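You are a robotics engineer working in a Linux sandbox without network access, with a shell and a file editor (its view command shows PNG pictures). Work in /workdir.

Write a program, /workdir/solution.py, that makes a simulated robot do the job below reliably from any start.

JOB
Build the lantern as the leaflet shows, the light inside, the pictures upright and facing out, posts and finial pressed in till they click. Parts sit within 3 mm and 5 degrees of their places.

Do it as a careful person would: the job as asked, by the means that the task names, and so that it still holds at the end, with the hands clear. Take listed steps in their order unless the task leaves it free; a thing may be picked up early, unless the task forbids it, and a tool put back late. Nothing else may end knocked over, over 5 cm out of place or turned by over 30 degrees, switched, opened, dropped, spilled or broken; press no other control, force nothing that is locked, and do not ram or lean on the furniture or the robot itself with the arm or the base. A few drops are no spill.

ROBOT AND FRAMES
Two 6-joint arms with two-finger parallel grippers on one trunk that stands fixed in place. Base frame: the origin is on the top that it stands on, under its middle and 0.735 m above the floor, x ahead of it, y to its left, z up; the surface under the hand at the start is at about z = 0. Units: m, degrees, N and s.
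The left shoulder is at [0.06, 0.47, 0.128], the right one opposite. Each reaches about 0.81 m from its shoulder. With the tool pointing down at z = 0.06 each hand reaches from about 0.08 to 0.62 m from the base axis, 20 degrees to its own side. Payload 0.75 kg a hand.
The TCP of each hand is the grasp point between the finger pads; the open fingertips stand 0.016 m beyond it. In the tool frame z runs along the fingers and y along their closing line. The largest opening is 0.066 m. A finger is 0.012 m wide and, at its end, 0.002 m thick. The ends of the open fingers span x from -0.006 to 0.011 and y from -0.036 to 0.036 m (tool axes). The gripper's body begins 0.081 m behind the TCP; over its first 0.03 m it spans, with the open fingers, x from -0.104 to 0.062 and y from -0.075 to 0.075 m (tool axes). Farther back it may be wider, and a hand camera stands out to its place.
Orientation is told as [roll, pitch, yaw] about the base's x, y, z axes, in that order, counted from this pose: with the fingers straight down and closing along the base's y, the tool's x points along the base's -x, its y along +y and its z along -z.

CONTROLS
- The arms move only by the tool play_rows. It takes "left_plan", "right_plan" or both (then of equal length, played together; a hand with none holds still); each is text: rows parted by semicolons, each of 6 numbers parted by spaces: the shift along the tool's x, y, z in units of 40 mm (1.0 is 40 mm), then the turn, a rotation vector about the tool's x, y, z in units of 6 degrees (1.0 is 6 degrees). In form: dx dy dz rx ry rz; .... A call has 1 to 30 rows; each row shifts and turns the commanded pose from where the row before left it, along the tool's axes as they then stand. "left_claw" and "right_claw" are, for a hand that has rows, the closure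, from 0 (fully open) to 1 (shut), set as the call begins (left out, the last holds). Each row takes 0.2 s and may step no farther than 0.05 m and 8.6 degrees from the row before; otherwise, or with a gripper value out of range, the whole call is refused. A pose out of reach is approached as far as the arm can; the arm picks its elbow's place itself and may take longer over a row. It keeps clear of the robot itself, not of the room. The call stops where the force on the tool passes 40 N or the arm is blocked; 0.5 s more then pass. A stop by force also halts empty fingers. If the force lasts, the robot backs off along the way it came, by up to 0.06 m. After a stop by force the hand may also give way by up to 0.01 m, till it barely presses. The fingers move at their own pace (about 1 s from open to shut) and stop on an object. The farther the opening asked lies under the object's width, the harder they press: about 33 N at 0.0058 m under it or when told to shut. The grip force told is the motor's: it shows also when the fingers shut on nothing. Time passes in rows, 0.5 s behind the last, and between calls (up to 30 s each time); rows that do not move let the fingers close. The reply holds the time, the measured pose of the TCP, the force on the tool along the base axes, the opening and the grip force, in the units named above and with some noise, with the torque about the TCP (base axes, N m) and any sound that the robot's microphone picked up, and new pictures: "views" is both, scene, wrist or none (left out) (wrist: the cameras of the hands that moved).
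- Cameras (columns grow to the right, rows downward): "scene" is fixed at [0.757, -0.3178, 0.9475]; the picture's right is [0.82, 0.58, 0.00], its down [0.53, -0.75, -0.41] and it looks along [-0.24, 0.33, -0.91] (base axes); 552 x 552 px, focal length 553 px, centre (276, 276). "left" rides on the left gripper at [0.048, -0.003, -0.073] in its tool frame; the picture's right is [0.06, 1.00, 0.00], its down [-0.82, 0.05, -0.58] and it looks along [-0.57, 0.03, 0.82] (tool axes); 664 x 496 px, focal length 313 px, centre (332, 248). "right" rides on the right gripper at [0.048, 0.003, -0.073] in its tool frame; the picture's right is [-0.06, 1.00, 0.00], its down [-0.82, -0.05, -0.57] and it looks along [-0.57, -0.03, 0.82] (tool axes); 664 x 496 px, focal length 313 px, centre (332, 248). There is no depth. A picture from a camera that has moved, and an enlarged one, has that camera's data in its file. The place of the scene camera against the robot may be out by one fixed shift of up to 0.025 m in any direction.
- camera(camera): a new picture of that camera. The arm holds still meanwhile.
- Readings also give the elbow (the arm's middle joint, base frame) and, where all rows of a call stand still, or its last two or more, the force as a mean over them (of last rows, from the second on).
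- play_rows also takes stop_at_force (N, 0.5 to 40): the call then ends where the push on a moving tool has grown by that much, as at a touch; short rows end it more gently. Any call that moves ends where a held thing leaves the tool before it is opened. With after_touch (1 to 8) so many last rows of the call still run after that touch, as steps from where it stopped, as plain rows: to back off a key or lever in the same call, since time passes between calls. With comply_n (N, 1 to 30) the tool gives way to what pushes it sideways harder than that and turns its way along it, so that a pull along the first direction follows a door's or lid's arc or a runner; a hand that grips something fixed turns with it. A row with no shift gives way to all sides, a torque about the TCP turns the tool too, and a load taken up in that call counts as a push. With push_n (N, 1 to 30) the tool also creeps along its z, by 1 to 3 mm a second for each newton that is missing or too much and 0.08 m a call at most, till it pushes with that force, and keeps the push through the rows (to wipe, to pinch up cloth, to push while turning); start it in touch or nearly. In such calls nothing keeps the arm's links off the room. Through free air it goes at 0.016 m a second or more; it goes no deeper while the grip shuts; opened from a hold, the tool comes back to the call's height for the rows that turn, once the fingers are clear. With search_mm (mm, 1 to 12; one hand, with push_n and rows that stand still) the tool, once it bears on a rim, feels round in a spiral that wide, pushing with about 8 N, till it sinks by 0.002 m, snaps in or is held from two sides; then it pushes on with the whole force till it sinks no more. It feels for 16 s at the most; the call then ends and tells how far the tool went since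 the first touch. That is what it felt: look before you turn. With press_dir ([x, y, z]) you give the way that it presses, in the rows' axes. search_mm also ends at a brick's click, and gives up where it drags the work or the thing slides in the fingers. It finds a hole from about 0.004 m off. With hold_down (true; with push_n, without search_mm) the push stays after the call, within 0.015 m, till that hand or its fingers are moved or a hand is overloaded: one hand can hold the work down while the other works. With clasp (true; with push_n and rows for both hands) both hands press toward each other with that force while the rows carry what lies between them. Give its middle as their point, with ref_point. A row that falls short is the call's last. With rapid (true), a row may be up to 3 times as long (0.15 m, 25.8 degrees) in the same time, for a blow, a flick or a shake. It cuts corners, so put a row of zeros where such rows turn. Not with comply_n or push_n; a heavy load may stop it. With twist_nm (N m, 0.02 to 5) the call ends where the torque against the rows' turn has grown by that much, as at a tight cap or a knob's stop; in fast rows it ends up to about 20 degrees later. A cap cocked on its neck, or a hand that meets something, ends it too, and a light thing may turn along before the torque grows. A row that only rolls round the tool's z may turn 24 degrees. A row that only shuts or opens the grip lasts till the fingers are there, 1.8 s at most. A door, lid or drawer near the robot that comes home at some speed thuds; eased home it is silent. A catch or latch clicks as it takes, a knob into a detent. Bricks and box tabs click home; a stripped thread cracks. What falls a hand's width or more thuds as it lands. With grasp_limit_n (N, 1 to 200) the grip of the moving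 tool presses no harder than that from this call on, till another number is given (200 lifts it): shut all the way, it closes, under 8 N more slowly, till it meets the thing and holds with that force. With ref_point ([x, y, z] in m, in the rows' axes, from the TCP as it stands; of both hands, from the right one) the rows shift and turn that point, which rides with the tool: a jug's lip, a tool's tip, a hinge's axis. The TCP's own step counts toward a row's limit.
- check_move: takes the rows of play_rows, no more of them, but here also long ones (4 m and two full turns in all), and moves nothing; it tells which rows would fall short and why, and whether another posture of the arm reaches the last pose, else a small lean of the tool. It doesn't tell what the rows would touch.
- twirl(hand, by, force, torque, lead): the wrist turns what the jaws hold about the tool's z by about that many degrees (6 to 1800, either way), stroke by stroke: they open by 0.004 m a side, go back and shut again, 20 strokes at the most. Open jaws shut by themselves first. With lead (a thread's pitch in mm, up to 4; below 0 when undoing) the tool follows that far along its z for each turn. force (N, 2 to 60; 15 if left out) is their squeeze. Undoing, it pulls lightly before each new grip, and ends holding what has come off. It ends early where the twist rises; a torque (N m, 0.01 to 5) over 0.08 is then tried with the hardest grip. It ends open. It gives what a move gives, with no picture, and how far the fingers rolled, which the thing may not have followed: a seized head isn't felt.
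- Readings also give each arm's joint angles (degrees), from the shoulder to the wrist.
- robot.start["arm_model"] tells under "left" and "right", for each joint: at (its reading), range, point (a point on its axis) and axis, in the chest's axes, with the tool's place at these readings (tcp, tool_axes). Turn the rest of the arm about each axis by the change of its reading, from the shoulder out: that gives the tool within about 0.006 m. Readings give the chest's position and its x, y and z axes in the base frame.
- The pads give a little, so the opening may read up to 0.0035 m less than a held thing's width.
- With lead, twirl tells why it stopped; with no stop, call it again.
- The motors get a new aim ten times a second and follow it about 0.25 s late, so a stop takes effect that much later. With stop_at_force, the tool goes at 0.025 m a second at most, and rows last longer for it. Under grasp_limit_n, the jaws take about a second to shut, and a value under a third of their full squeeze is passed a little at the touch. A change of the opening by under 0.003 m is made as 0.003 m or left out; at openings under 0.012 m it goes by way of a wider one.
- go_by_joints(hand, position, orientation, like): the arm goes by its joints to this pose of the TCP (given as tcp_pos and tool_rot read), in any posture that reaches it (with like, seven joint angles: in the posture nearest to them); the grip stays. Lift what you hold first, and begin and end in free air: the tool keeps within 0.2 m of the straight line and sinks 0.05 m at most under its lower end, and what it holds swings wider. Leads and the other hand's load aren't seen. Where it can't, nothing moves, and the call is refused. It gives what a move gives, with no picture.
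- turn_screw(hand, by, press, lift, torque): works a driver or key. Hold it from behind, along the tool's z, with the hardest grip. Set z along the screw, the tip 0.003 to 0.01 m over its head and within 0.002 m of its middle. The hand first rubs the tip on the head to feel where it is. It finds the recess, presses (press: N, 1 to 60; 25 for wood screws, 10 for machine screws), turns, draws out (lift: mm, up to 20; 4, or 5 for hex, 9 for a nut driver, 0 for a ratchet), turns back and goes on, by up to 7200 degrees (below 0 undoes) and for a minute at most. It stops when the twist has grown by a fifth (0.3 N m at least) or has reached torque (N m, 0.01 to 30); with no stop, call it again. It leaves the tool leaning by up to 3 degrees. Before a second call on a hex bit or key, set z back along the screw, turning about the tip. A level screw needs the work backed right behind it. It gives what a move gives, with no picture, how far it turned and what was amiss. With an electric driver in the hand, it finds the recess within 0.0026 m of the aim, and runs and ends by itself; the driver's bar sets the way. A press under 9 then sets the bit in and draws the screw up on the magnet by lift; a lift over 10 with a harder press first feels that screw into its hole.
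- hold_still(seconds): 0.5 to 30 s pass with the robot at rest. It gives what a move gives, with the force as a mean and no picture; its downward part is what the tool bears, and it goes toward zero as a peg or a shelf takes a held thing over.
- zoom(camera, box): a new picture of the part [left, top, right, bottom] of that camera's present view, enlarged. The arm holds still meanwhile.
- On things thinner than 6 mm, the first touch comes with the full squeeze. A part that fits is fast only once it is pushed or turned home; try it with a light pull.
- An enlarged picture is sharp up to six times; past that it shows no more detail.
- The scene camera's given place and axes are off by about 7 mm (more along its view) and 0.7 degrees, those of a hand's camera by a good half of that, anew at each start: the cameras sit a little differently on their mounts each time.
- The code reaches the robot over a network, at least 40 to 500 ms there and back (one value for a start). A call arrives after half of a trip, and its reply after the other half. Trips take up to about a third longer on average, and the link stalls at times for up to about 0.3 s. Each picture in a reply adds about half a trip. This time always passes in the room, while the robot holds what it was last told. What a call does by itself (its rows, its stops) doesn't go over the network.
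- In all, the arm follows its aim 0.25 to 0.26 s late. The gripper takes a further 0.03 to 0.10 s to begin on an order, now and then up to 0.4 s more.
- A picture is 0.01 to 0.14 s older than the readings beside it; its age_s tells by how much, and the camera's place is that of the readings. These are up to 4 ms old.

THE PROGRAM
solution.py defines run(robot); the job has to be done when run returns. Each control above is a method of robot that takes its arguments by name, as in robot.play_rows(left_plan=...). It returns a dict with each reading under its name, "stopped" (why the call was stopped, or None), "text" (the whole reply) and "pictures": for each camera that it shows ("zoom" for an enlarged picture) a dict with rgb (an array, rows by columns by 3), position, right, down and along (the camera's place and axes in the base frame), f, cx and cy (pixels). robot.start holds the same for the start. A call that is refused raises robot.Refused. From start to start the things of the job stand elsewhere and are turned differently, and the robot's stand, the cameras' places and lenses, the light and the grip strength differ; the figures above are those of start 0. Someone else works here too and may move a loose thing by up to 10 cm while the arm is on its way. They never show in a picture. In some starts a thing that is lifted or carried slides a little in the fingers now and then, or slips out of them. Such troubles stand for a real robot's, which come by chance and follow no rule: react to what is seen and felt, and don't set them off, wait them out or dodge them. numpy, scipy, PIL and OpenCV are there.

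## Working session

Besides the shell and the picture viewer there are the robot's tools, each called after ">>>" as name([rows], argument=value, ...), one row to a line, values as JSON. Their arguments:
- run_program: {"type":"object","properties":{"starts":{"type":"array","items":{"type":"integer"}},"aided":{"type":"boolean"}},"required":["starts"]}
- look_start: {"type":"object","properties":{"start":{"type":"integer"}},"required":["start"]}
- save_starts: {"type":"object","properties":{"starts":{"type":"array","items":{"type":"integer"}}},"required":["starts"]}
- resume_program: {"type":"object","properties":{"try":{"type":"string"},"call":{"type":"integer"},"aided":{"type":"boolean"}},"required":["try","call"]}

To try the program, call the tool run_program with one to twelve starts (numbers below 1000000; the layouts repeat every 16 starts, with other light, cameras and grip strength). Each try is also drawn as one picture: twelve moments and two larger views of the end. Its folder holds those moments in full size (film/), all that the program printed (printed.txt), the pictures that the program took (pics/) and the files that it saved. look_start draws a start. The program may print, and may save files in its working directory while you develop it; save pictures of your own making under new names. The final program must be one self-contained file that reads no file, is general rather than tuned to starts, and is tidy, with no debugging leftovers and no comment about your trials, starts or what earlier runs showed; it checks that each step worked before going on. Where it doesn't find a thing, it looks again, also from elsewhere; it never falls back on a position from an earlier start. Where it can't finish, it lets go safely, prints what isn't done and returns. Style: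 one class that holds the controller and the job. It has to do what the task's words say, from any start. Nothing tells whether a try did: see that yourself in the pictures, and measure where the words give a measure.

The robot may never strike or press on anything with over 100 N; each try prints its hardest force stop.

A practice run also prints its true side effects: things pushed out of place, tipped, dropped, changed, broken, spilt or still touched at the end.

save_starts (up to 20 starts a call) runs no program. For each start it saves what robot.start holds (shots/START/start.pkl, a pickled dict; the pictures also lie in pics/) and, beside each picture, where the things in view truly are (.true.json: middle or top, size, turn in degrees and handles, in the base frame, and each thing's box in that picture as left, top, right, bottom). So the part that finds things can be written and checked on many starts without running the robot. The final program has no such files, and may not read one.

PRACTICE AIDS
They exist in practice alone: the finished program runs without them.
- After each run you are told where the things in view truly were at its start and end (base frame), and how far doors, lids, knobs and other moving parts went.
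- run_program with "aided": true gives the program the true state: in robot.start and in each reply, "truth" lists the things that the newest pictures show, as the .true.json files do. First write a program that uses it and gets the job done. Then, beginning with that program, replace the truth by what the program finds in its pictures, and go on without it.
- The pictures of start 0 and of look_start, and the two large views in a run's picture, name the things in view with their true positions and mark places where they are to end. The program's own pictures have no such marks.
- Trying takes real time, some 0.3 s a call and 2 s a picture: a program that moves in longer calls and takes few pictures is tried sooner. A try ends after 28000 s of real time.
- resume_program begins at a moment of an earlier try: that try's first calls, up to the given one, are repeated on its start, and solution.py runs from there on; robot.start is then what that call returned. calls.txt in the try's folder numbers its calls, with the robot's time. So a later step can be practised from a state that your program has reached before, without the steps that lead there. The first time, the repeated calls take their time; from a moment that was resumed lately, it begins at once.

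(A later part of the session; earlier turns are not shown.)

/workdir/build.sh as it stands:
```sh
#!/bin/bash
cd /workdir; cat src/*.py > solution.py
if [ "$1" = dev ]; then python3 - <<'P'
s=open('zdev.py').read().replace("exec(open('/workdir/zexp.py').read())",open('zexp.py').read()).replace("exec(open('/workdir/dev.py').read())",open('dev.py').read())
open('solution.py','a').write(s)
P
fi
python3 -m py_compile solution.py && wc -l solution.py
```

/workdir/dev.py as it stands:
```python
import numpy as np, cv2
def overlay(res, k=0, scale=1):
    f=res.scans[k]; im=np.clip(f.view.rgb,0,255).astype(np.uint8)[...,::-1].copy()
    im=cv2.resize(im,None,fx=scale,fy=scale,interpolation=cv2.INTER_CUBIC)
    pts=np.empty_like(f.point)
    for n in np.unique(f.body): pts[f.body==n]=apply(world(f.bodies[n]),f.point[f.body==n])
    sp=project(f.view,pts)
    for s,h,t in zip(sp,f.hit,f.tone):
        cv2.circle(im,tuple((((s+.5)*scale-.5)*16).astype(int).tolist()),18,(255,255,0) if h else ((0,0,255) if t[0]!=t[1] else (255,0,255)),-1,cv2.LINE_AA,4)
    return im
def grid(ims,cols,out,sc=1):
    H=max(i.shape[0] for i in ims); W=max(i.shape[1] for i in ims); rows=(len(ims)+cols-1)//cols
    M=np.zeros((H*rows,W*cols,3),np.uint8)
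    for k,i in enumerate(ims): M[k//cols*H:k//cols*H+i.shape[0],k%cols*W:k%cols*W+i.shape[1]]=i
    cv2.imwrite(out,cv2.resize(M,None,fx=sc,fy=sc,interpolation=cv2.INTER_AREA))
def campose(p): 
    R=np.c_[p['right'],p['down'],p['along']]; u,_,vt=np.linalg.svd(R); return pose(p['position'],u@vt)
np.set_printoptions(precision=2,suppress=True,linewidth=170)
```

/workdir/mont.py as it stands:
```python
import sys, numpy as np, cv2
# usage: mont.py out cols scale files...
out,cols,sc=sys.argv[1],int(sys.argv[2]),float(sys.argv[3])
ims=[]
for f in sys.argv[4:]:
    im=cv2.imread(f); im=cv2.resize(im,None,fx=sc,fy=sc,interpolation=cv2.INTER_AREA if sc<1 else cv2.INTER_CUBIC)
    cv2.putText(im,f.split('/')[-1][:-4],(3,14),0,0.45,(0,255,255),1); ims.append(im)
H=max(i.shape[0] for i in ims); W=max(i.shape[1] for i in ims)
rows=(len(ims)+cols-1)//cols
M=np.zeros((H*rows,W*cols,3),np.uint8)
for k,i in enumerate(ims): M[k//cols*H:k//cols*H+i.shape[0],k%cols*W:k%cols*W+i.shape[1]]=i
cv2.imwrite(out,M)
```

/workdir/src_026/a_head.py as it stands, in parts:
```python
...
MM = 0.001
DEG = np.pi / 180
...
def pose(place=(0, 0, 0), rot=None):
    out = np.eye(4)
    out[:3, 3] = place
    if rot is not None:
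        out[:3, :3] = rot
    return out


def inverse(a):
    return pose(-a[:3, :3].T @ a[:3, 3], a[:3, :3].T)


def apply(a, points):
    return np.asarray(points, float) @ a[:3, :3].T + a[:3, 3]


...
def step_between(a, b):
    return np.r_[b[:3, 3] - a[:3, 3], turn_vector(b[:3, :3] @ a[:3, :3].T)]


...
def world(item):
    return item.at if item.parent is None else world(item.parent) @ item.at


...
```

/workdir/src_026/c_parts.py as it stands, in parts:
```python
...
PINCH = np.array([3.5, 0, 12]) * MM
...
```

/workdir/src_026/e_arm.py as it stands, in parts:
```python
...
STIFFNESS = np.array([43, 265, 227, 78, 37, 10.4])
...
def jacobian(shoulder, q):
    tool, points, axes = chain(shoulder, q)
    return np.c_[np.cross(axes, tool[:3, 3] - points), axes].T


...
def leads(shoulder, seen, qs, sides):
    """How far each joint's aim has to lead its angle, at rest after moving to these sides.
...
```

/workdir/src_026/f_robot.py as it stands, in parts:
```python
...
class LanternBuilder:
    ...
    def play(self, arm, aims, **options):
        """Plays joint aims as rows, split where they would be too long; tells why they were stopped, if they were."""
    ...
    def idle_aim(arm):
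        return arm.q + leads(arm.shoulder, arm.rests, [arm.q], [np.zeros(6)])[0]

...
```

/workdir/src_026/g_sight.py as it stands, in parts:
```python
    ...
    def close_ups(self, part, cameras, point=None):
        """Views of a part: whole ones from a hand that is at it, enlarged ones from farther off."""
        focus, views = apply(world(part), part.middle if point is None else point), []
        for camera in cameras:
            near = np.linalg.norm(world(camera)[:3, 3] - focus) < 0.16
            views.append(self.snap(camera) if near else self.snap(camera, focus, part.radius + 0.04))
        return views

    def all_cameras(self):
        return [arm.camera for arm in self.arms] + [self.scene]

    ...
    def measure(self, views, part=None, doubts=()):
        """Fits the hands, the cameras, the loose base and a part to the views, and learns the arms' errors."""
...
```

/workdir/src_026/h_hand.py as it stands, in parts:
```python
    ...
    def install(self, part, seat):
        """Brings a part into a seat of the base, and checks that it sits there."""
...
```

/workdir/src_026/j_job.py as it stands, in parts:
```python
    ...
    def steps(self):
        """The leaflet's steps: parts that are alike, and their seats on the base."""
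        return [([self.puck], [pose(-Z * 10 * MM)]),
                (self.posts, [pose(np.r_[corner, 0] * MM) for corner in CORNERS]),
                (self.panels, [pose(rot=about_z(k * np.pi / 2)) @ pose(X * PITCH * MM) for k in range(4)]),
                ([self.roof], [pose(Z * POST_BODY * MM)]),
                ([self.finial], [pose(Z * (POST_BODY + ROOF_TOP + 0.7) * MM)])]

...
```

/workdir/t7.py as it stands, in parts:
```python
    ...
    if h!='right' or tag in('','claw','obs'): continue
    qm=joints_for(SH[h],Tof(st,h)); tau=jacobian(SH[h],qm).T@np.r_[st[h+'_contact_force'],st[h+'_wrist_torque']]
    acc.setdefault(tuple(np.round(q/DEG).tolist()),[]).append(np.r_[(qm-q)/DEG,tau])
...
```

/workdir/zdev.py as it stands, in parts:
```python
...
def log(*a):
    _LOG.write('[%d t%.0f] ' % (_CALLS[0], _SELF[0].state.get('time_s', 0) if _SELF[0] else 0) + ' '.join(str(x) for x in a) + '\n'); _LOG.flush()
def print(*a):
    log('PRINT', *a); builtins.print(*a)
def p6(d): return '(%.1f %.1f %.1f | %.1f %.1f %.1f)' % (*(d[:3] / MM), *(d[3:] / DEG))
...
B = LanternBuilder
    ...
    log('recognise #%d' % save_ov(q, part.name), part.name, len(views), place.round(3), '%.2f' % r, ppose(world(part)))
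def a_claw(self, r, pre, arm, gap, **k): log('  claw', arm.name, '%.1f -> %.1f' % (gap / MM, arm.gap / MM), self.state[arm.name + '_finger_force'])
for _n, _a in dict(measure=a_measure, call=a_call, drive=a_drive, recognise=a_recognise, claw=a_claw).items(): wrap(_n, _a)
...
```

```bash
cd /workdir && ls runs/026_start35 | head -20; cat runs/026_start35/printed.txt | tail -20; grep -n "base moved" runs/026_start35/log.txt | awk '{print $1,$2,$5,$6,$7,$8,$9,$10,$11,"  ",$22,$23,$24,$25,$26,$27,$28,$29,$30,$31}' | tail -22; sed -n '655,672p' runs/026_start35/calls.txt | cut -c1-220
```

```text
arms.pkl
calls.txt
ck
film
film.png
log.txt
ov
pics
printed.txt
solution.py
Setback: the base is not where it was.
Setback: the panel is not where it was.
The lantern is built.
real 1760 s, cpu 192 s
957:[515 t815] (-0.2 0.2 0.0 | -0.0 0.0 0.2)    [468.3 -71.8 29.7 | z -0.03 -0.00 1.00 y 0.00
971:[523 t826] (0.3 -0.1 -0.1 | -0.0 0.0 -0.2)    [468.5 -71.9 29.6 | z -0.03 -0.00 1.00 y 0.01
1014:[546 t865] (0.1 0.4 0.0 | -0.0 0.0 0.0)    [468.6 -71.6 29.6 | z -0.03 -0.00 1.00 y 0.01
1020:[550 t871] (0.3 -0.2 0.0 | -0.0 0.0 0.1)    [469.0 -71.8 29.6 | z -0.02 -0.00 1.00 y 0.00
1029:[554 t876] (-0.0 0.0 -0.0 | -0.0 0.0 -0.0)    [469.0 -71.7 29.6 | z -0.02 -0.00 1.00 y 0.00
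1037:[558 t881] (-0.0 -0.1 -0.0 | -0.0 -0.0 0.0)    [468.9 -71.8 29.6 | z -0.02 -0.00 1.00 y 0.00
1045:[562 t886] (-0.0 -0.0 -0.0 | -0.0 -0.0 0.0)    [468.9 -71.8 29.6 | z -0.02 -0.00 1.00 y 0.00
1054:[568 t894] (0.1 0.0 -0.0 | -0.0 0.0 0.0)    [469.0 -71.8 29.6 | z -0.02 -0.00 1.00 y 0.00
1064:[574 t900] (-0.1 -0.0 -0.0 | -0.0 0.0 -0.0)    [468.9 -71.8 29.6 | z -0.02 -0.00 1.00 y 0.00
1099:[592 t933] (0.3 -0.1 -0.0 | 0.0 0.0 -0.1)    [469.2 -71.9 29.6 | z -0.02 -0.00 1.00 y 0.00
1106:[597 t942] (-1.9 -0.2 -0.0 | 0.0 0.0 -0.1)    [467.2 -72.2 29.5 | z -0.02 -0.00 1.00 y 0.01
1115:[601 t947] (-0.1 0.1 -0.0 | 0.0 0.0 0.1)    [467.1 -72.1 29.5 | z -0.02 -0.00 1.00 y 0.00
1123:[605 t951] (-0.1 0.1 -0.0 | 0.0 0.0 -0.0)    [467.0 -72.0 29.5 | z -0.02 -0.00 1.00 y 0.00
1131:[609 t956] (-0.0 0.1 -0.0 | 0.0 0.0 -0.0)    [467.0 -71.8 29.4 | z -0.02 -0.00 1.00 y 0.00
1140:[615 t964] (0.1 0.3 -0.0 | -0.0 0.0 -0.1)    [467.1 -71.5 29.4 | z -0.02 -0.00 1.00 y 0.00
1151:[629 t981] (-1.2 1.1 -0.0 | -0.0 -0.0 0.0)    [465.9 -70.4 29.4 | z -0.02 -0.00 1.00 y 0.00
1162:[634 t1002] (0.3 0.0 0.0 | -0.0 -0.0 -0.1)    [466.2 -70.4 29.4 | z -0.02 -0.00 1.00 y 0.01
1168:[637 t1005] (0.2 -0.1 0.0 | -0.0 -0.0 -0.0)    [466.4 -70.5 29.5 | z -0.02 -0.00 1.00 y 0.01
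1182:[653 t1023] (-0.9 -1.3 -0.0 | -0.0 -0.0 0.1)    [465.4 -71.8 29.5 | z -0.02 -0.00 1.00 y 0.00
1191:[657 t1039] (0.0 -0.1 0.0 | -0.0 -0.0 0.0)    [465.4 -71.9 29.5 | z -0.02 -0.00 1.00 y 0.00
1197:[660 t1042] (-0.0 0.0 0.0 | -0.0 -0.0 -0.0)    [465.4 -71.9 29.5 | z -0.02 0.00 1.00 y 0.00
1213:[675 t1059] (-1.3 -1.5 0.0 | 0.1 -0.0 0.1)    [464.1 -73.4 29.5 | z -0.03 -0.00 1.00 y 0.00
655 1038.8 s play_rows
656 1039.0 s camera
657 1039.3 s zoom
658 1042.0 s play_rows
659 1042.2 s camera
660 1042.6 s zoom
661 1045.0 s play_rows
662 1045.9 s play_rows
663 1047.2 s play_rows
664 1048.5 s play_rows
665 1049.8 s play_rows
666 1051.2 s play_rows
667 1052.5 s play_rows
668 1053.8 s play_rows
669 1055.1 s play_rows
670 1056.0 s play_rows
671 1057.2 s play_rows
672 1059.3 s play_rows
```

```bash
cd /workdir && cp zexp.py zexp_full.py && cat >> zexp.py <<'E'
RESUME=('026_start35',576)
def _press(self, arm, forces):
    rates = jacobian(arm.shoulder, arm.q)
    torques = -(rates[:3] + np.cross(rates[3:].T, arm.read[:3, :3] @ PINCH).T)[2]
    start = arm.q + leads(arm.shoulder, arm.rests, [arm.q], [np.clip(torques / 0.1, -1, 1)])[0]
    part=arm.held; r0=arm.read.copy(); f0=arm.force.copy()
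    def rep(tag):
        views=self.close_ups(part,self.all_cameras(),np.zeros(3))
        self.measure(views,part,[((2,.4,2),(2,5,2))])
        seat=self.steps()[-1][1][0]; d=inverse(world(self.base)@seat)@world(part)
        log('PRESS',tag,'F',arm.force,'T',self.state[arm.name+'_wrist_torque'],'gap %.1f'%(arm.gap/MM),'grip',self.state[arm.name+'_finger_force'],'read',p6(step_between(r0@pose(PINCH),arm.read@pose(PINCH))),'pinch on part',(apply(inverse(part.at),PINCH)/MM).round(1),'off',(d[:3,3]/MM).round(1),'axis',(d[:2,2]/DEG).round(1))
    rep('before')
    for force in forces:
        aim = start + force * torques / STIFFNESS
        st=self.play(arm, [(arm.aim + aim) / 2, aim, aim]); rep(force)
        if st or arm.held.clicked: break
    self.play(arm, [(arm.aim + self.idle_aim(arm)) / 2, self.idle_aim(arm)])
    arm.side = np.zeros(6); rep('after')
B.press=_press
def main(self):
    self.install(self.finial,self.steps()[-1][1][0])
E
./build.sh dev
```

```text
2124 solution.py
```

>>> resume_program(try="026_start35", call=576)

```text
start 35: the program ran to its end; ended at 1126 s after 216 calls; force stops 3, the hardest at 47 N; side effects: none; picture: runs/027_start35/film.png
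truly, at the start (base frame, m): light puck middle [0.592, -0.068, 0.028], turned 162.0 degrees; picture panel middle [0.557, 0.058, 0.051], turned 90.0 degrees; picture panel middle [0.557, 0.16, 0.051], turned 90.0 degrees; picture panel middle [0.472, 0.058, 0.051], turned 90.0 degrees; picture panel middle [0.472, 0.16, 0.051], turned 90.0 degrees; lantern roof middle [0.498, -0.361, 0.03], turned -155.0 degrees; corner post middle [0.555, -0.195, 0.061], turned 90.0 degrees; corner post middle [0.555, -0.265, 0.061], turned 90.0 degrees; corner post middle [0.477, -0.195, 0.061], turned 90.0 degrees; corner post middle [0.477, -0.265, 0.061], turned 90.0 degrees; finial middle [0.393, 0.225, 0.02], turned 132.0 degrees; leaflet middle [0.174, -0.084, 0.133], turned 88.0 degrees; lantern base middle [0.47, -0.07, 0.02], turned 90.0 degrees; lantern kit board middle [0.47, -0.07, 0.013], turned 90.0 degrees
truly, at the end (base frame, m): picture panel middle [0.461, -0.035, 0.069], turned 179.0 degrees; picture panel middle [0.499, -0.073, 0.069], turned 90.0 degrees; lantern roof middle [0.461, -0.073, 0.128], turned -90.0 degrees; corner post middle [0.423, -0.034, 0.068], turned 179.0 degrees; corner post middle [0.423, -0.11, 0.068], turned 90.0 degrees; corner post middle [0.499, -0.035, 0.068], turned 90.0 degrees; corner post middle [0.499, -0.111, 0.068], turned 90.0 degrees; finial middle [0.461, -0.073, 0.157], turned 95.0 degrees; lantern base middle [0.461, -0.073, 0.02], turned 90.0 degrees; lantern kit board middle [0.47, -0.07, 0.013], turned 90.0 degrees; leaflet middle [0.174, -0.084, 0.133], turned 88.0 degrees
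real 1487 s, cpu 43 s
```

```bash
cd /workdir && grep -E "PRESS|heard|CALL|SEATED|> press|PRINT" runs/027_start35/log.txt | cut -c1-235
```

```text
[611 t961] PRESS before F [ 3.9 -3.4  4.7] T [0.1, 0.15, -0.14] gap 16.2 grip 32.6 read (0.0 0.0 0.0 | 0.0 0.0 0.0) pinch on part [0.3 0.1 9.8] off [0.4 0.1 1.2] axis [-0.   0.1]
[615 t964] PRESS 2 F [-1.7  1.1  5.4] T [-0.09, -0.04, 0.14] gap 16.2 grip 33.6 read (0.3 -0.1 -0.2 | -0.2 0.1 0.2) pinch on part [0.3 0.2 9.8] off [0.1 0.1 1. ] axis [0.1 0.3]
[619 t967] PRESS after F [-0.6 -0.5  0.4] T [0.09, 0.1, -0.02] gap 16.2 grip 32.7 read (-0.2 0.1 0.1 | -0.1 0.2 0.1) pinch on part [0.3 0.1 9.9] off [-0.1  0.3  1.1] axis [ 0.6 -0.1]
[625 t967] PRESS before F [-0.6 -0.5  0.4] T [0.09, 0.1, -0.02] gap 16.2 grip 32.7 read (0.0 0.0 0.0 | 0.0 0.0 0.0) pinch on part [0.3 0.1 9.8] off [-0.1  0.4  1.2] axis [0.6 0.1]
[629 t973] PRESS 12 F [ 6.2 -5.8 12.8] T [-0.35, -0.07, 0.32] gap 16.5 grip 33.0 read (0.2 0.5 -1.3 | 0.1 0.2 0.0) pinch on part [0.2 0.1 8.8] off [-0.2  0.4  0.9] axis [0.9 0. ]
[633 t976] PRESS 16 F [ 6.2 -5.8 18.2] T [-0.24, -0.2, 0.07] gap 16.5 grip 33.1 read (-0.3 0.7 -2.0 | -0.1 0.4 -0.0) pinch on part [0.2 0.1 8.8] off [-0.2  0.4  0.8] axis [1.  0.1]
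[637 t979] PRESS 20 F [ 5.9 -6.  21.8] T [-0.33, -0.19, 0.27] gap 16.5 grip 33.2 read (-0.5 0.9 -2.2 | 0.0 0.5 0.0) pinch on part [0.2 0.1 8.7] off [-0.3  0.4  0.8] axis [0.9 0.1]
[641 t981] PRESS 24 F [ 7.8 -7.4 26. ] T [-0.17, -0.23, 0.17] gap 16.5 grip 32.8 read (-0.9 1.3 -3.3 | 0.0 0.7 -0.0) pinch on part [0.  0.1 7.6] off [-0.2  0.3  0.7] axis [1.1 0.3]
[645 t984] PRESS 28 F [ 5.9 -6.2 27.1] T [-0.47, -0.03, 0.3] gap 16.5 grip 33.0 read (-1.3 1.8 -4.9 | 0.2 0.9 -0.1) pinch on part [-0.1  0.1  6.4] off [-0.2  0.4  0.7] axis [0.9 0.8]
[649 t987] PRESS 32 F [-3.6  0.3 30.3] T [-0.37, -0.45, 0.45] gap 16.5 grip 32.9 read (-1.6 2.2 -5.4 | 0.3 0.9 -0.2) pinch on part [-0.   0.1  6.2] off [-0.2  0.4  0.7] axis [0.9 0.7]
[653 t990] PRESS 36 F [ 6.2 -6.4 35.8] T [-0.31, -0.32, 0.33] gap 16.5 grip 32.8 read (-1.6 2.6 -5.4 | 0.2 0.9 -0.5) pinch on part [-0.1  0.   6.1] off [-0.1  0.4  0.6] axis [0.9 0.7]
[657 t993] PRESS after F [-3.   3.2  0. ] T [0.02, 0.13, -0.11] gap 16.5 grip 32.9 read (-2.0 2.8 -3.8 | 0.1 1.0 -0.5) pinch on part [-0.2  0.   6.2] off [0.  0.2 1.2] axis [0.9 1. ]
[663 t999]    SEATED (-0.1 0.2 1.1 | -1.0 0.1 -0.0)
[663 t999] > press_home finial
[679 t1031] PRESS before F [0.8 1.4 0.1] T [-0.08, 0.03, -0.14] gap 16.2 grip 33.2 read (0.0 0.0 0.0 | 0.0 0.0 0.0) pinch on part [ 0.8 -1.6  9. ] off [-0.1  0.1  0.5] axis [-0.3  0.2]
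[683 t1034] PRESS 10 F [-4.1 -4.5  9.2] T [0.29, -0.39, 0.04] gap 16.2 grip 33.2 read (-0.4 -0.7 0.3 | -0.4 0.1 0.1) pinch on part [ 0.8 -1.6  9.1] off [-0.4 -0.3  0.2] axis [-0.2  0.4]
[687 t1036] PRESS 20 F [ 1.7 -1.1 19.5] T [0.53, -0.34, 0.24] gap 16.2 grip 33.1 read (-0.7 -1.6 0.3 | -0.6 0.2 -0.1) pinch on part [ 0.7 -1.6  9. ] off [-0.4 -0.3  0.1] axis [-1.1  0. ]
[691 t1039] PRESS 28 F [ 2.   2.1 25.9] T [0.59, -0.7, 0.2] gap 16.2 grip 33.2 read (-2.1 -2.7 -2.2 | -0.9 0.6 -0.1) pinch on part [ 1.  -2.1  6.8] off [-0.7 -0.4 -0.7] axis [-1.7  0.5]
[695 t1042] PRESS 34 F [ 4.4  3.6 32. ] T [0.85, -0.61, 0.28] gap 16.2 grip 32.4 read (-2.4 -3.0 -2.6 | -1.1 0.7 -0.2) pinch on part [ 1.  -2.3  6.2] off [-0.5 -0.3 -0.3] axis [-1.7  0.4]
[696 t1044] CALL play_rows stopped in row 3 (right hand): the force on the tool passed its limit at 46 N (the readings are from after the stop); the commanded pose is now the measured one {'stopped in row 3 (right hand)': 'the force on
[700 t1045] PRESS 48 F [ 2.4  3.7 -0.1] T [-0.15, 0.04, 0.03] gap 16.2 grip 33.0 read (-2.2 -1.6 -2.8 | -1.1 0.5 0.1) pinch on part [ 1.1 -2.4  5.9] off [-0.1  0.1  0.8] axis [-2.1  0.4]
[704 t1048] PRESS after F [-0.1  1.1 -1.3] T [-0.05, -0.03, 0.07] gap 16.2 grip 32.7 read (-2.1 -1.5 -2.8 | -1.0 0.5 0.1) pinch on part [ 1.2 -2.3  5.9] off [-0.1  0.1  0.9] axis [-2.4  0.3]
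[710 t1053]    SEATED (-0.2 -0.0 0.4 | 0.5 0.0 -0.0)
[710 t1053] > press_home finial
[722 t1069] PRESS before F [-1.  -0.7  0.2] T [0.07, -0.15, -0.01] gap 16.5 grip 33.2 read (0.0 0.0 0.0 | 0.0 0.0 0.0) pinch on part [ 0.4 -0.7  7.3] off [0.  0.  1.6] axis [3.1 1.2]
[726 t1071] PRESS 10 F [ 4.2  5.1 14. ] T [0.08, -0.14, -0.06] gap 16.5 grip 32.4 read (-0.1 -0.5 -0.3 | -0.1 0.0 -0.0) pinch on part [ 0.4 -0.8  7. ] off [-0.1 -0.2  1.5] axis [3.8 0.4]
[730 t1074] PRESS 20 F [ 8.3  8.6 24.4] T [0.43, -0.47, 0.15] gap 16.5 grip 32.9 read (-0.3 -1.6 -0.1 | -0.3 0.1 -0.1) pinch on part [ 0.6 -0.7  7.1] off [-0.2 -0.3  1.3] axis [3.4 1.2]
[734 t1077] PRESS 28 F [ 8.7  8.6 29.7] T [0.31, -0.45, 0.08] gap 16.5 grip 33.3 read (-1.6 -2.3 -2.6 | -0.6 0.5 -0.2) pinch on part [ 1.  -1.1  4.6] off [-0.3 -0.3  0.8] axis [2.5 0.7]
[735 t1080] CALL play_rows stopped in row 3 (right hand): the force on the tool passed its limit at 40 N (the readings are from after the stop); the commanded pose is now the measured one {'stopped in row 3 (right hand)': 'the force on
[739 t1080] PRESS 34 F [1.  0.3 0.4] T [0.05, 0.07, 0.05] gap 16.5 grip 33.9 read (-1.2 -2.3 -2.7 | -0.8 0.4 -0.1) pinch on part [ 1.  -1.2  3.8] off [ 0.3 -0.3  2.1] axis [2.1 0.9]
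[743 t1083] PRESS after F [2.2 2.3 0.3] T [0.02, 0.06, 0.0] gap 16.5 grip 33.0 read (-1.1 -2.2 -2.5 | -0.8 0.4 -0.1) pinch on part [ 1.  -1.3  3.4] off [ 0.4 -0.2  2.8] axis [1.6 1. ]
[749 t1089]    SEATED (0.3 -0.2 -0.1 | 0.5 0.3 -0.0)
[749 t1089] > press_home finial
[761 t1102] PRESS before F [4.9 5.2 0.5] T [-0.14, 0.02, -0.06] gap 16.5 grip 33.2 read (0.0 0.0 0.0 | 0.0 0.0 0.0) pinch on part [ 0.6 -0.7  7.1] off [ 0.  -0.4  1. ] axis [3.7 1.6]
[765 t1105] PRESS 10 F [ 8.   8.  16.8] T [0.03, -0.09, -0.05] gap 16.5 grip 33.2 read (-0.2 -0.6 0.1 | 0.0 -0.1 0.0) pinch on part [ 0.5 -0.7  6.7] off [-0.1 -0.4  1.2] axis [4.  1.1]
[769 t1108] PRESS 20 F [ 6.2  7.2 22.6] T [0.35, -0.44, -0.01] gap 16.5 grip 33.0 read (-0.4 -1.2 0.2 | -0.1 -0.0 0.1) pinch on part [ 0.6 -0.7  6.7] off [-0.1 -0.3  1.2] axis [3.8 1.2]
[773 t1111] PRESS 28 F [-3.5 -5.1 23.3] T [0.76, -0.58, 0.16] gap 16.5 grip 33.3 read (-1.7 -2.3 -1.7 | -0.5 0.4 0.0) pinch on part [ 1.  -1.1  4.5] off [-0.3 -0.3  1. ] axis [2.7 0.6]
[777 t1113] PRESS 34 F [ 0.5  0.2 31.5] T [0.71, -0.73, 0.1] gap 16.5 grip 32.7 read (-2.3 -2.7 -1.7 | -0.7 0.5 -0.0) pinch on part [ 1.2 -1.5  3.3] off [ 0.3 -0.   2.1] axis [-0.7 -0.6]
[778 t1116] CALL play_rows stopped in row 3 (right hand): the force on the tool passed its limit at 47 N (the readings are from after the stop); the commanded pose is now the measured one {'stopped in row 3 (right hand)': 'the force on
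[782 t1117] PRESS 48 F [5.1 5.7 1.7] T [-0.05, 0.16, 0.01] gap 16.5 grip 32.8 read (-1.9 -2.3 -1.9 | -0.8 0.4 0.1) pinch on part [ 1.2 -1.5  3.3] off [ 0.5 -0.1  2.6] axis [0.3 0.8]
[786 t1120] PRESS after F [-2.6 -2.8  0. ] T [0.08, -0.03, 0.04] gap 16.5 grip 32.9 read (-1.9 -2.4 -1.9 | -0.8 0.4 0.1) pinch on part [ 1.1 -1.5  3.5] off [ 0.3 -0.3  2.4] axis [1.5 0.9]
[792 t1125]    SEATED (0.1 -0.1 0.1 | 0.5 0.2 -0.0)
[792 t1125] PRINT real 1487 s, cpu 43 s
```

```bash
cd /workdir && cat > pst.py <<'E'
import re,glob,sys
for f in sorted(sum((glob.glob('runs/%s_start*/log.txt'%r) for r in sys.argv[1:]),[])):
    L=open(f).read().split('\n'); out=[]; cur=''; n0=0; g=''
    for l in L:
        m=re.match(r'\[(\d+) ',l)
        if not m: continue
        n=int(m[1])
        m=re.search(r'INSTALL (\w+)',l)
        if m: cur=m[1]
        m=re.search(r'claw \w+ 0.0 -> \S+ (\S+)',l)
        if m: g=m[1]
        if cur not in('post','finial'): continue
        if '> press' in l and 'press_home' not in l and '[2]' not in l and '[6]' not in l: out.append('|'+cur[0]); n0=n
        if 'heard' in l: out.append('%s@%d'%(re.search(r"heard': '(\w+)",l)[1][0],n-n0))
        if 'passed its limit' in l: out.append('STOP@%d'%(n-n0))
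    print(f[5:16],g,''.join(out))
E
python3 pst.py 024 025 026
```

```text
024_start0/ 33.4 |ps@4|ps@2|ps@5|ps@5|fSTOP@7STOP@8|f|fs@2
024_start3/ 32.9 |ps@5|ps@1|ps@3|ps@1|fSTOP@7STOP@8|f|fs@2
024_start5/ 32.8 |ps@4|ps@2|ps@5|ps@1
024_start6/ 33.1 |ps@4|ps@4|ps@2|ps@2|f|f
025_start17 33.1 |ps@3|ps@3|ps@5|ps@5|fs@3
025_start18 33.0 |ps@2|ps@4|ps@4|ps@1|fs@3
025_start20 33.0 |ps@2|ps@3|ps@3|ps@6|f|fs@3
025_start23 33.0 |ps@1|ps@4|ps@3|ps@4|fs@4
025_start24 32.9 |ps@5|ps@2|ps@2|ps@3|fs@3
025_start25 32.7 |ps@4|ps@5|ps@5|ps@5|fs@3
025_start26 32.7 |ps@4|ps@2|ps@2|ps@4|fs@2
025_start27  
025_start28 33.0 |ps@1|ps@4|ps@1|ps@5|fs@4
025_start29 32.5 |ps@3|ps@4|ps@3|ps@2|fs@1
025_start30 32.9 |ps@5|ps@4|ps@5|ps@6
025_start31 33.2 
026_start17 32.8 |ps@2|ps@3|ps@6|ps@6|f|fs@3
026_start27 32.8 |ps@1|ps@3|ps@3|ps@4|fs@2
026_start29 33.0 |ps@3|ps@4|ps@4|ps@3|f|fs@2
026_start30 32.8 |ps@5|ps@3|ps@5|ps@6|fs@2
026_start31 33.1 |ps@4|ps@2|ps@3|ps@6|fSTOP@5|fs@3
026_start32 33.4 |ps@4|ps@4|ps@4|ps@4|fs@3
026_start34 29.4 |ps@2|ps@3|ps@2|ps@1|fs@3
026_start35 33.0 |ps@1|ps@5|ps@3|ps@5|f|fSTOP@5|fs@5p@6
026_start36 33.0 |ps@1|ps@4|ps@4|ps@2|fs@1
026_start37 33.0 |ps@3|ps@5|ps@5|ps@4|fs@2
026_start38 32.7 |ps@4|ps@5|ps@5|ps@1|fs@2
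026_start39 33.1 |ps@3|ps@3|ps@3|ps@2|f
```

```bash
cd /workdir && for s in 34 35 30; do grep "claw .* 0.0 ->" runs/026_start$s/log.txt | awk '{printf "%s:%s/%s ", substr($4,1,1),$7,$8}'; echo; done; python3 - <<'E'
import pickle,glob,re
for f in sorted(glob.glob('shots/*/start.pkl'))[:3]:
    S=pickle.load(open(f,'rb')); print(f,[k for k in S]); 
print(S['text'][-900:])
E
```

```text
r:42.1/28.7 r:15.1/29.1 r:15.1/28.8 r:15.1/29.2 r:15.1/29.2 l:2.0/29.3 r:2.0/29.0 r:2.0/28.9 l:2.0/29.0 l:2.0/29.5 r:23.0/29.0 l:16.6/29.4 
r:42.6/32.5 r:15.2/33.6 r:15.2/32.9 r:15.2/33.3 r:15.2/33.7 l:2.0/33.0 r:1.7/32.9 l:1.7/33.3 r:1.7/33.2 l:2.0/33.1 l:2.0/32.9 r:23.1/32.7 l:16.5/32.8 r:16.2/32.9 r:16.2/33.0 
l:42.7/32.6 r:15.1/32.9 r:15.1/33.2 r:15.1/33.5 r:15.1/33.5 l:1.9/32.7 r:1.9/33.2 r:1.9/32.9 l:1.9/32.4 l:1.9/32.9 r:23.0/32.5 l:16.6/32.8 
shots/0/start.pkl ['stopped', 'text', 'time_s', 'left_tcp_pos', 'left_tool_rot', 'left_contact_force', 'left_wrist_torque', 'left_finger_gap', 'left_finger_force', 'left_joint angles', 'left_elbow', 'right_tcp_pos', 'right_tool_rot', 'right_contact_force', 'right_wrist_torque', 'right_finger_gap', 'right_finger_force', 'right_joint angles', 'right_elbow', 'chest position', 'chest axes', 'pictures', 'arm_model']
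shots/1/start.pkl ['stopped', 'text', 'time_s', 'left_tcp_pos', 'left_tool_rot', 'left_contact_force', 'left_wrist_torque', 'left_finger_gap', 'left_finger_force', 'left_joint angles', 'left_elbow', 'right_tcp_pos', 'right_tool_rot', 'right_contact_force', 'right_wrist_torque', 'right_finger_gap', 'right_finger_force', 'right_joint angles', 'right_elbow', 'chest position', 'chest axes', 'pictures', 'arm_model']
shots/10/start.pkl ['stopped', 'text', 'time_s', 'left_tcp_pos', 'left_tool_rot', 'left_contact_force', 'left_wrist_torque', 'left_finger_gap', 'left_finger_force', 'left_joint angles', 'left_elbow', 'right_tcp_pos', 'right_tool_rot', 'right_contact_force', 'right_wrist_torque', 'right_finger_gap', 'right_finger_force', 'right_joint angles', 'right_elbow', 'chest position', 'chest axes', 'pictures', 'arm_model']
time_s: 0.0
left_tcp_pos: [0.323, 0.1435, 0.2231]
left_tool_rot: [1.0, 0.8, -0.3]
left_contact_force: [-0.9, 0.8, -0.4]
left_wrist_torque: [-0.01, -0.03, -0.04]
left_finger_gap: 0.066
left_finger_force: 0.0
left_joint angles: [51.2, 12.7, 0.0, 74.4, 0.0, 94.1, 50.8]
left_elbow: [0.1379, 0.3729, 0.4081]
right_tcp_pos: [0.3105, -0.7324, 0.2152]
right_tool_rot: [1.0, 1.2, -0.3]
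right_contact_force: [0.1, 0.0, 0.7]
right_wrist_torque: [0.0, 0.0, 0.03]
right_finger_gap: 0.066
right_finger_force: 0.1
right_joint angles: [-46.3, 1.7, 0.0, 90.4, -0.2, 89.5, -46.0]
right_elbow: [0.108, -0.5199, 0.4261]
chest position: [-0.0, 0.0001, 0.128]
chest axes: [[1.0, 0.0004, 0.0], [-0.0004, 1.0, 0.0], [0.0, 0.0, 1.0]]
```

```bash
cd /workdir && awk '{n=substr($1,2)+0} n>=350 && n<=372' runs/026_start35/log.txt | grep -v drive | cut -c1-200
```

```text
[350 t533] measure #73 left:0.77/371 right:0.83/421 scene:0.89/406 lantern 0.92/781
[350 t533]      left moved (-0.0 0.1 0.0 | -0.0 -0.0 -0.0) sd (0.1 0.1 0.1 | 0.0 0.0 0.0)
[350 t533]      right moved (-0.4 -0.2 0.7 | 0.0 0.0 -0.0) sd (0.1 0.2 0.1 | 0.0 0.1 0.0)
[350 t533]      base moved (-0.1 0.2 0.0 | -0.0 0.0 -0.0) sd (0.1 0.1 0.1 | 0.0 0.0 0.0) sup 0.99/180 [467.1 -73.0 29.3 | z -0.00 0.00 1.00 y 0.00 1.00 -0.00]
[350 t533]      panel moved (-0.3 -0.1 1.6 | -0.1 -1.0 0.1) sd (0.1 0.4 0.1 | 0.3 0.1 0.2) sup 0.85/99 [428.8 -73.0 30.7 | z -0.02 0.00 1.00 y -0.00 -1.00 0.00]
[350 t533]    SEATED (0.3 0.1 1.6 | 0.1 1.0 0.1)
[351 t533] glance base 0.91/221
[352 t533] glance roof 0.94/178
[353 t533] glance finial 0.94/41
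[353 t533] CHECKPOINT panel 353
[353 t533] =========== INSTALL panel [-0.0 -38.0 0.0 | z 0.00 0.00 1.00 y 1.00 -0.00 0.00]
[353 t533]   plan panel right 3.1 
[353 t533] > take right panel [-0.0 -6.0 80.0 | z 0.00 0.71 -0.71 y -1.00 0.00 0.00]
[353 t533] > reach_for right panel [-0.0 -6.0 80.0 | z 0.00 0.71 -0.71 y -1.00 0.00 0.00]
[353 t533] > travel right [473.3 23.2 119.2 | z -0.01 0.71 -0.71 y -1.00 -0.00 0.01] right_claw=0.7121
[356 t545] PRINT Setback: the base is not where it was.
[356 t545] > recover
[356 t545] > travel left [359.7 470.0 257.9 | z 0.00 0.00 -1.00 y 0.00 1.00 0.00]
[357 t552] > travel right [360.1 -470.0 257.9 | z 0.00 0.00 -1.00 y 0.00 1.00 0.00]
[360 t560] glance roof 0.93/195
[361 t560] glance finial 0.91/38
[361 t560] > spot base <generator object LanternBuilder.search_views at 0x7f0df1fb3cd0>
[364 t560] recognise #74 base 1 [ 0.47 -0.07  0.03] 0.93 [469.3 -72.6 33.3 | z -0.03 -0.00 1.00 y 0.00 1.00 0.00]
[364 t560] > study base
[364 t560] > watch right [468.7 -72.6  53.3]
[364 t560] > travel right [467.1 -177.2 97.4 | z -0.06 0.91 -0.40 y 0.11 0.41 0.91]
[367 t569] measure #75 right:0.93/254 lantern 0.94/174
[367 t569]      right moved (2.0 -0.4 3.0 | -0.1 -0.2 -0.0) sd (0.8 1.3 1.0 | 0.2 0.2 0.2)
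[367 t569]      base moved (-0.5 -0.2 -2.8 | -0.3 1.6 0.1) sd (0.5 1.3 0.8 | 0.2 0.2 0.2) sup 0.94/67 [468.8 -72.7 30.5 | z -0.00 0.00 1.00 y 0.00 1.00 -0.00]
[369 t569] recognise #76 base 2 [ 0.47 -0.07  0.05] 0.96 [468.2 -72.7 30.5 | z -0.02 -0.00 1.00 y 0.01 1.00 0.00]
[369 t569] CHECKPOINT panel 369
[369 t569] =========== INSTALL panel [-0.0 -38.0 0.0 | z 0.00 0.00 1.00 y 1.00 -0.00 0.00]
[369 t569]   plan panel left 3.4 relay
[369 t569] > take left panel [-0.0 29.0 77.6 | z 0.00 -0.50 -0.87 y -1.00 0.00 0.00]
[369 t569] > reach_for left panel [-0.0 29.0 77.6 | z 0.00 -0.50 -0.87 y -1.00 0.00 0.00]
[369 t569] > travel left [480.9 105.8 121.9 | z -0.07 -0.50 -0.86 y -1.00 -0.00 0.09] left_claw=0.7121
[372 t580] measure #77 left:0.68/396 scene:0.86/277 lantern 0.97/102
[372 t580]      left moved (0.8 -0.6 0.5 | 0.5 -0.2 0.1) sd (0.2 0.3 0.3 | 0.2 0.1 0.1)
[372 t580]      base moved (-0.9 0.2 -1.6 | 0.1 -0.1 0.3) sd (0.3 0.1 0.4 | 0.1 0.1 0.1) sup 0.96/77 [467.4 -72.5 28.9 | z -0.02 -0.00 1.00 y 0.00 1.00 0.00]
[372 t580]      panel moved (-0.1 0.2 -0.6 | 0.4 0.0 -0.3) sd (0.6 0.4 0.9 | 0.4 0.4 0.2) sup 0.78/122 [471.1 57.5 9.2 | z 0.09 -0.01 1.00 y 0.00 1.00 0.01]
[372 t580] > glide left [479.0 92.6 99.0 | z -0.08 -0.49 -0.87 y -1.00 0.00 0.09]
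```

```bash
cd /workdir && python3 - <<'E'
import re
n=0
for l in open('runs/026_start35/calls.txt'):
    w=l.split()
    if not w or not w[0].isdigit(): continue
    if w[3] in('camera','zoom'): n+=1
    if 350<=int(w[0])<=357: print(l.strip(),n)
E
ls runs/026_start35/pics | wc -l; ls runs/026_start35/pics | sed -n '400,412p'; for s in 17 32 36 35; do grep -B8 "panel is not where" runs/026_start$s/log.txt | grep -E "panel moved|measure|reach_for|WIDE" | cut -c1-200; grep FACE runs/026_start$s/log.txt; done
```

```text
350 533.5 s zoom 192
351 537.7 s zoom 193
352 538.1 s zoom 194
353 538.5 s zoom 195
354 544.6 s play_rows 195
355 544.8 s camera 196
356 545.1 s zoom 197
357 551.6 s play_rows 197
756
397_zoom.png
402_zoom.json
402_zoom.png
403_zoom.json
403_zoom.png
404_zoom.json
404_zoom.png
405_zoom.json
405_zoom.png
406_zoom.json
406_zoom.png
409_right.json
409_right.png
[459 t599] > reach_for right panel [-0.0 -32.1 72.0 | z -0.00 0.87 -0.50 y 1.00 0.00 -0.00]
[462 t608] measure #96 right:0.85/288 scene:0.83/374 lantern 0.89/51
[462 t608]      panel moved (-1.4 -0.6 -1.3 | 1.0 6.9 0.3) sd (0.3 0.6 0.6 | 0.7 0.2 0.2) sup 0.97/105 [554.8 12.2 9.7 | z 0.13 -0.01 0.99 y -0.02 1.00 0.02]
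[10 t11] FACE [-0.1 128.0 0.0 | z 0.01 0.00 1.00 y 0.00 1.00 -0.00]
[11 t11] FACE [84.9 128.2 0.0 | z 0.01 0.00 1.00 y 0.01 1.00 -0.00]
[12 t11] FACE [0.0 230.3 0.0 | z 0.01 -0.00 1.00 y 0.01 1.00 0.00]
[13 t11] FACE [84.9 230.8 0.0 | z 0.01 0.00 1.00 y 0.01 1.00 -0.00]
[405 t586] > reach_for left panel [-0.0 29.0 77.6 | z 0.00 -0.50 -0.87 y -1.00 0.00 0.00]
[408 t597] measure #84 left:0.79/336 scene:0.71/258 lantern 0.90/139
[408 t597]      panel moved (-0.7 1.7 -1.3 | -2.7 4.1 -0.8) sd (0.4 0.9 0.9 | 0.9 0.3 0.2) sup 0.94/69 [472.5 59.9 9.7 | z 0.09 0.04 1.00 y 0.01 1.00 -0.05]
[472 t707]    WIDE left 1 0.81
[472 t707]    WIDE panel 1 0.90
[472 t707] measure #97 left:0.88/321 scene:0.91/305 lantern 0.94/161
[472 t707]      panel moved (-2.1 -3.2 -8.2 | 0.6 3.6 -0.1) sd (0.4 1.6 1.3 | 1.5 0.3 0.2) sup 0.87/97 [556.0 54.3 2.8 | z 0.07 -0.01 1.00 y 0.00 1.00 0.01]
[477 t721] > reach_for left panel [0.0 32.1 72.0 | z -0.00 -0.87 -0.50 y -1.00 0.00 -0.00]
[480 t728] measure #98 left:0.89/340 scene:0.91/298 lantern 0.92/184
[480 t728]      panel moved (0.3 2.7 -0.9 | -4.2 1.5 0.3) sd (0.3 1.1 1.1 | 1.0 0.2 0.2) sup 0.94/114 [556.3 57.1 2.0 | z 0.10 0.06 0.99 y -0.01 1.00 -0.06]
[485 t738] > reach_for left panel [0.0 28.6 78.0 | z 0.00 -0.87 -0.50 y 1.00 -0.00 0.00]
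[488 t746]    WIDE panel 1 0.95
[488 t746] measure #99 left:0.90/267 scene:0.93/287 lantern 0.98/132
[488 t746]      panel moved (0.4 -2.1 5.2 | 2.9 -1.4 -0.3) sd (0.2 1.1 1.1 | 1.1 0.2 0.2) sup 0.96/105 [556.7 55.0 7.2 | z 0.08 0.01 1.00 y 0.00 1.00 -0.01]
[10 t11] FACE [-0.2 127.9 0.0 | z 0.01 -0.00 1.00 y -0.01 1.00 0.00]
[11 t11] FACE [84.7 127.8 0.0 | z 0.01 -0.00 1.00 y -0.01 1.00 0.00]
[12 t11] FACE [-0.2 230.4 0.0 | z 0.01 -0.00 1.00 y -0.01 1.00 0.00]
[13 t11] FACE [84.7 230.4 0.0 | z 0.01 -0.00 1.00 y -0.01 1.00 0.00]
[586 t881] > reach_for left panel [0.0 -9.0 77.6 | z -0.00 0.50 -0.87 y 1.00 0.00 0.00]
[590 t895]    WIDE left 2 0.74
[590 t895]    WIDE panel 1 0.83
[590 t895] measure #121 left:0.78/308 scene:0.66/260 lantern 0.00/0
[590 t895]      panel moved (4.5 2.7 -1.2 | 7.9 4.2 0.4) sd (0.5 1.2 1.4 | 1.3 0.4 0.3) sup 0.69/75 [476.0 213.7 9.8 | z 0.08 -0.14 0.99 y 0.00 0.99 0.14]
[672 t1032]    WIDE left 1 0.71
[672 t1032]    WIDE panel 1 0.91
[672 t1032] measure #137 left:0.76/354 scene:0.86/347 lantern 0.92/63
[672 t1032]      panel moved (-1.9 0.5 -10.3 | -2.4 3.6 0.2) sd (0.5 1.6 0.9 | 1.3 0.4 0.2) sup 0.93/85 [554.5 212.0 0.7 | z 0.07 0.04 1.00 y -0.00 1.00 -0.04]
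[10 t12] FACE [-0.1 128.0 0.0 | z 0.01 0.00 1.00 y 0.00 1.00 -0.00]
[11 t12] FACE [84.9 128.3 0.0 | z 0.00 0.00 1.00 y 0.00 1.00 -0.00]
[12 t12] FACE [0.0 230.4 0.0 | z 0.01 -0.00 1.00 y 0.00 1.00 0.00]
[13 t12] FACE [84.9 230.9 0.0 | z 0.00 0.00 1.00 y 0.00 1.00 -0.00]
[434 t672] > reach_for left panel [0.0 32.1 72.0 | z -0.00 -0.87 -0.50 y -1.00 0.00 -0.00]
[437 t681]    WIDE panel 2 0.91
[437 t681] measure #90 left:0.77/334 scene:0.68/366 lantern 0.88/33
[437 t681]      panel moved (-0.8 -2.3 8.9 | -0.4 2.6 0.3) sd (0.4 0.6 1.2 | 0.5 0.3 0.2) sup 0.81/117 [555.8 157.9 19.9 | z 0.05 0.01 1.00 y -0.01 1.00 -0.01]
[10 t12] FACE [-0.0 128.1 0.0 | z 0.01 0.00 1.00 y 0.00 1.00 -0.00]
[11 t12] FACE [85.0 128.2 0.0 | z 0.00 0.00 1.00 y 0.00 1.00 -0.00]
[12 t12] FACE [-0.0 230.2 0.0 | z 0.01 0.00 1.00 y 0.00 1.00 -0.00]
[13 t12] FACE [84.9 230.4 0.0 | z 0.01 0.00 1.00 y 0.00 1.00 -0.00]
```

```bash
cd /workdir && cat > picof.py <<'E'
import sys,glob,os
def picof(run):
    calls=[int(l.split()[0]) for l in open('runs/%s/calls.txt'%run) if l.split() and l.split()[0].isdigit() and l.split()[3] in('camera','zoom')]
    fs=sorted(glob.glob('runs/%s/pics/*.png'%run),key=lambda f:int(os.path.basename(f).split('_')[0]))
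    return dict(zip(calls,fs[len(fs)-len(calls):]))
if __name__=='__main__':
    d=picof(sys.argv[1]); print(*[d[int(c)] for c in sys.argv[2:]])
E
python3 picof.py 026_start35 355 356; python3 mont.py v/a.jpg 2 1 $(python3 picof.py 026_start35 355 356)
```

```text
runs/026_start35/pics/396_right.png runs/026_start35/pics/397_zoom.png
```

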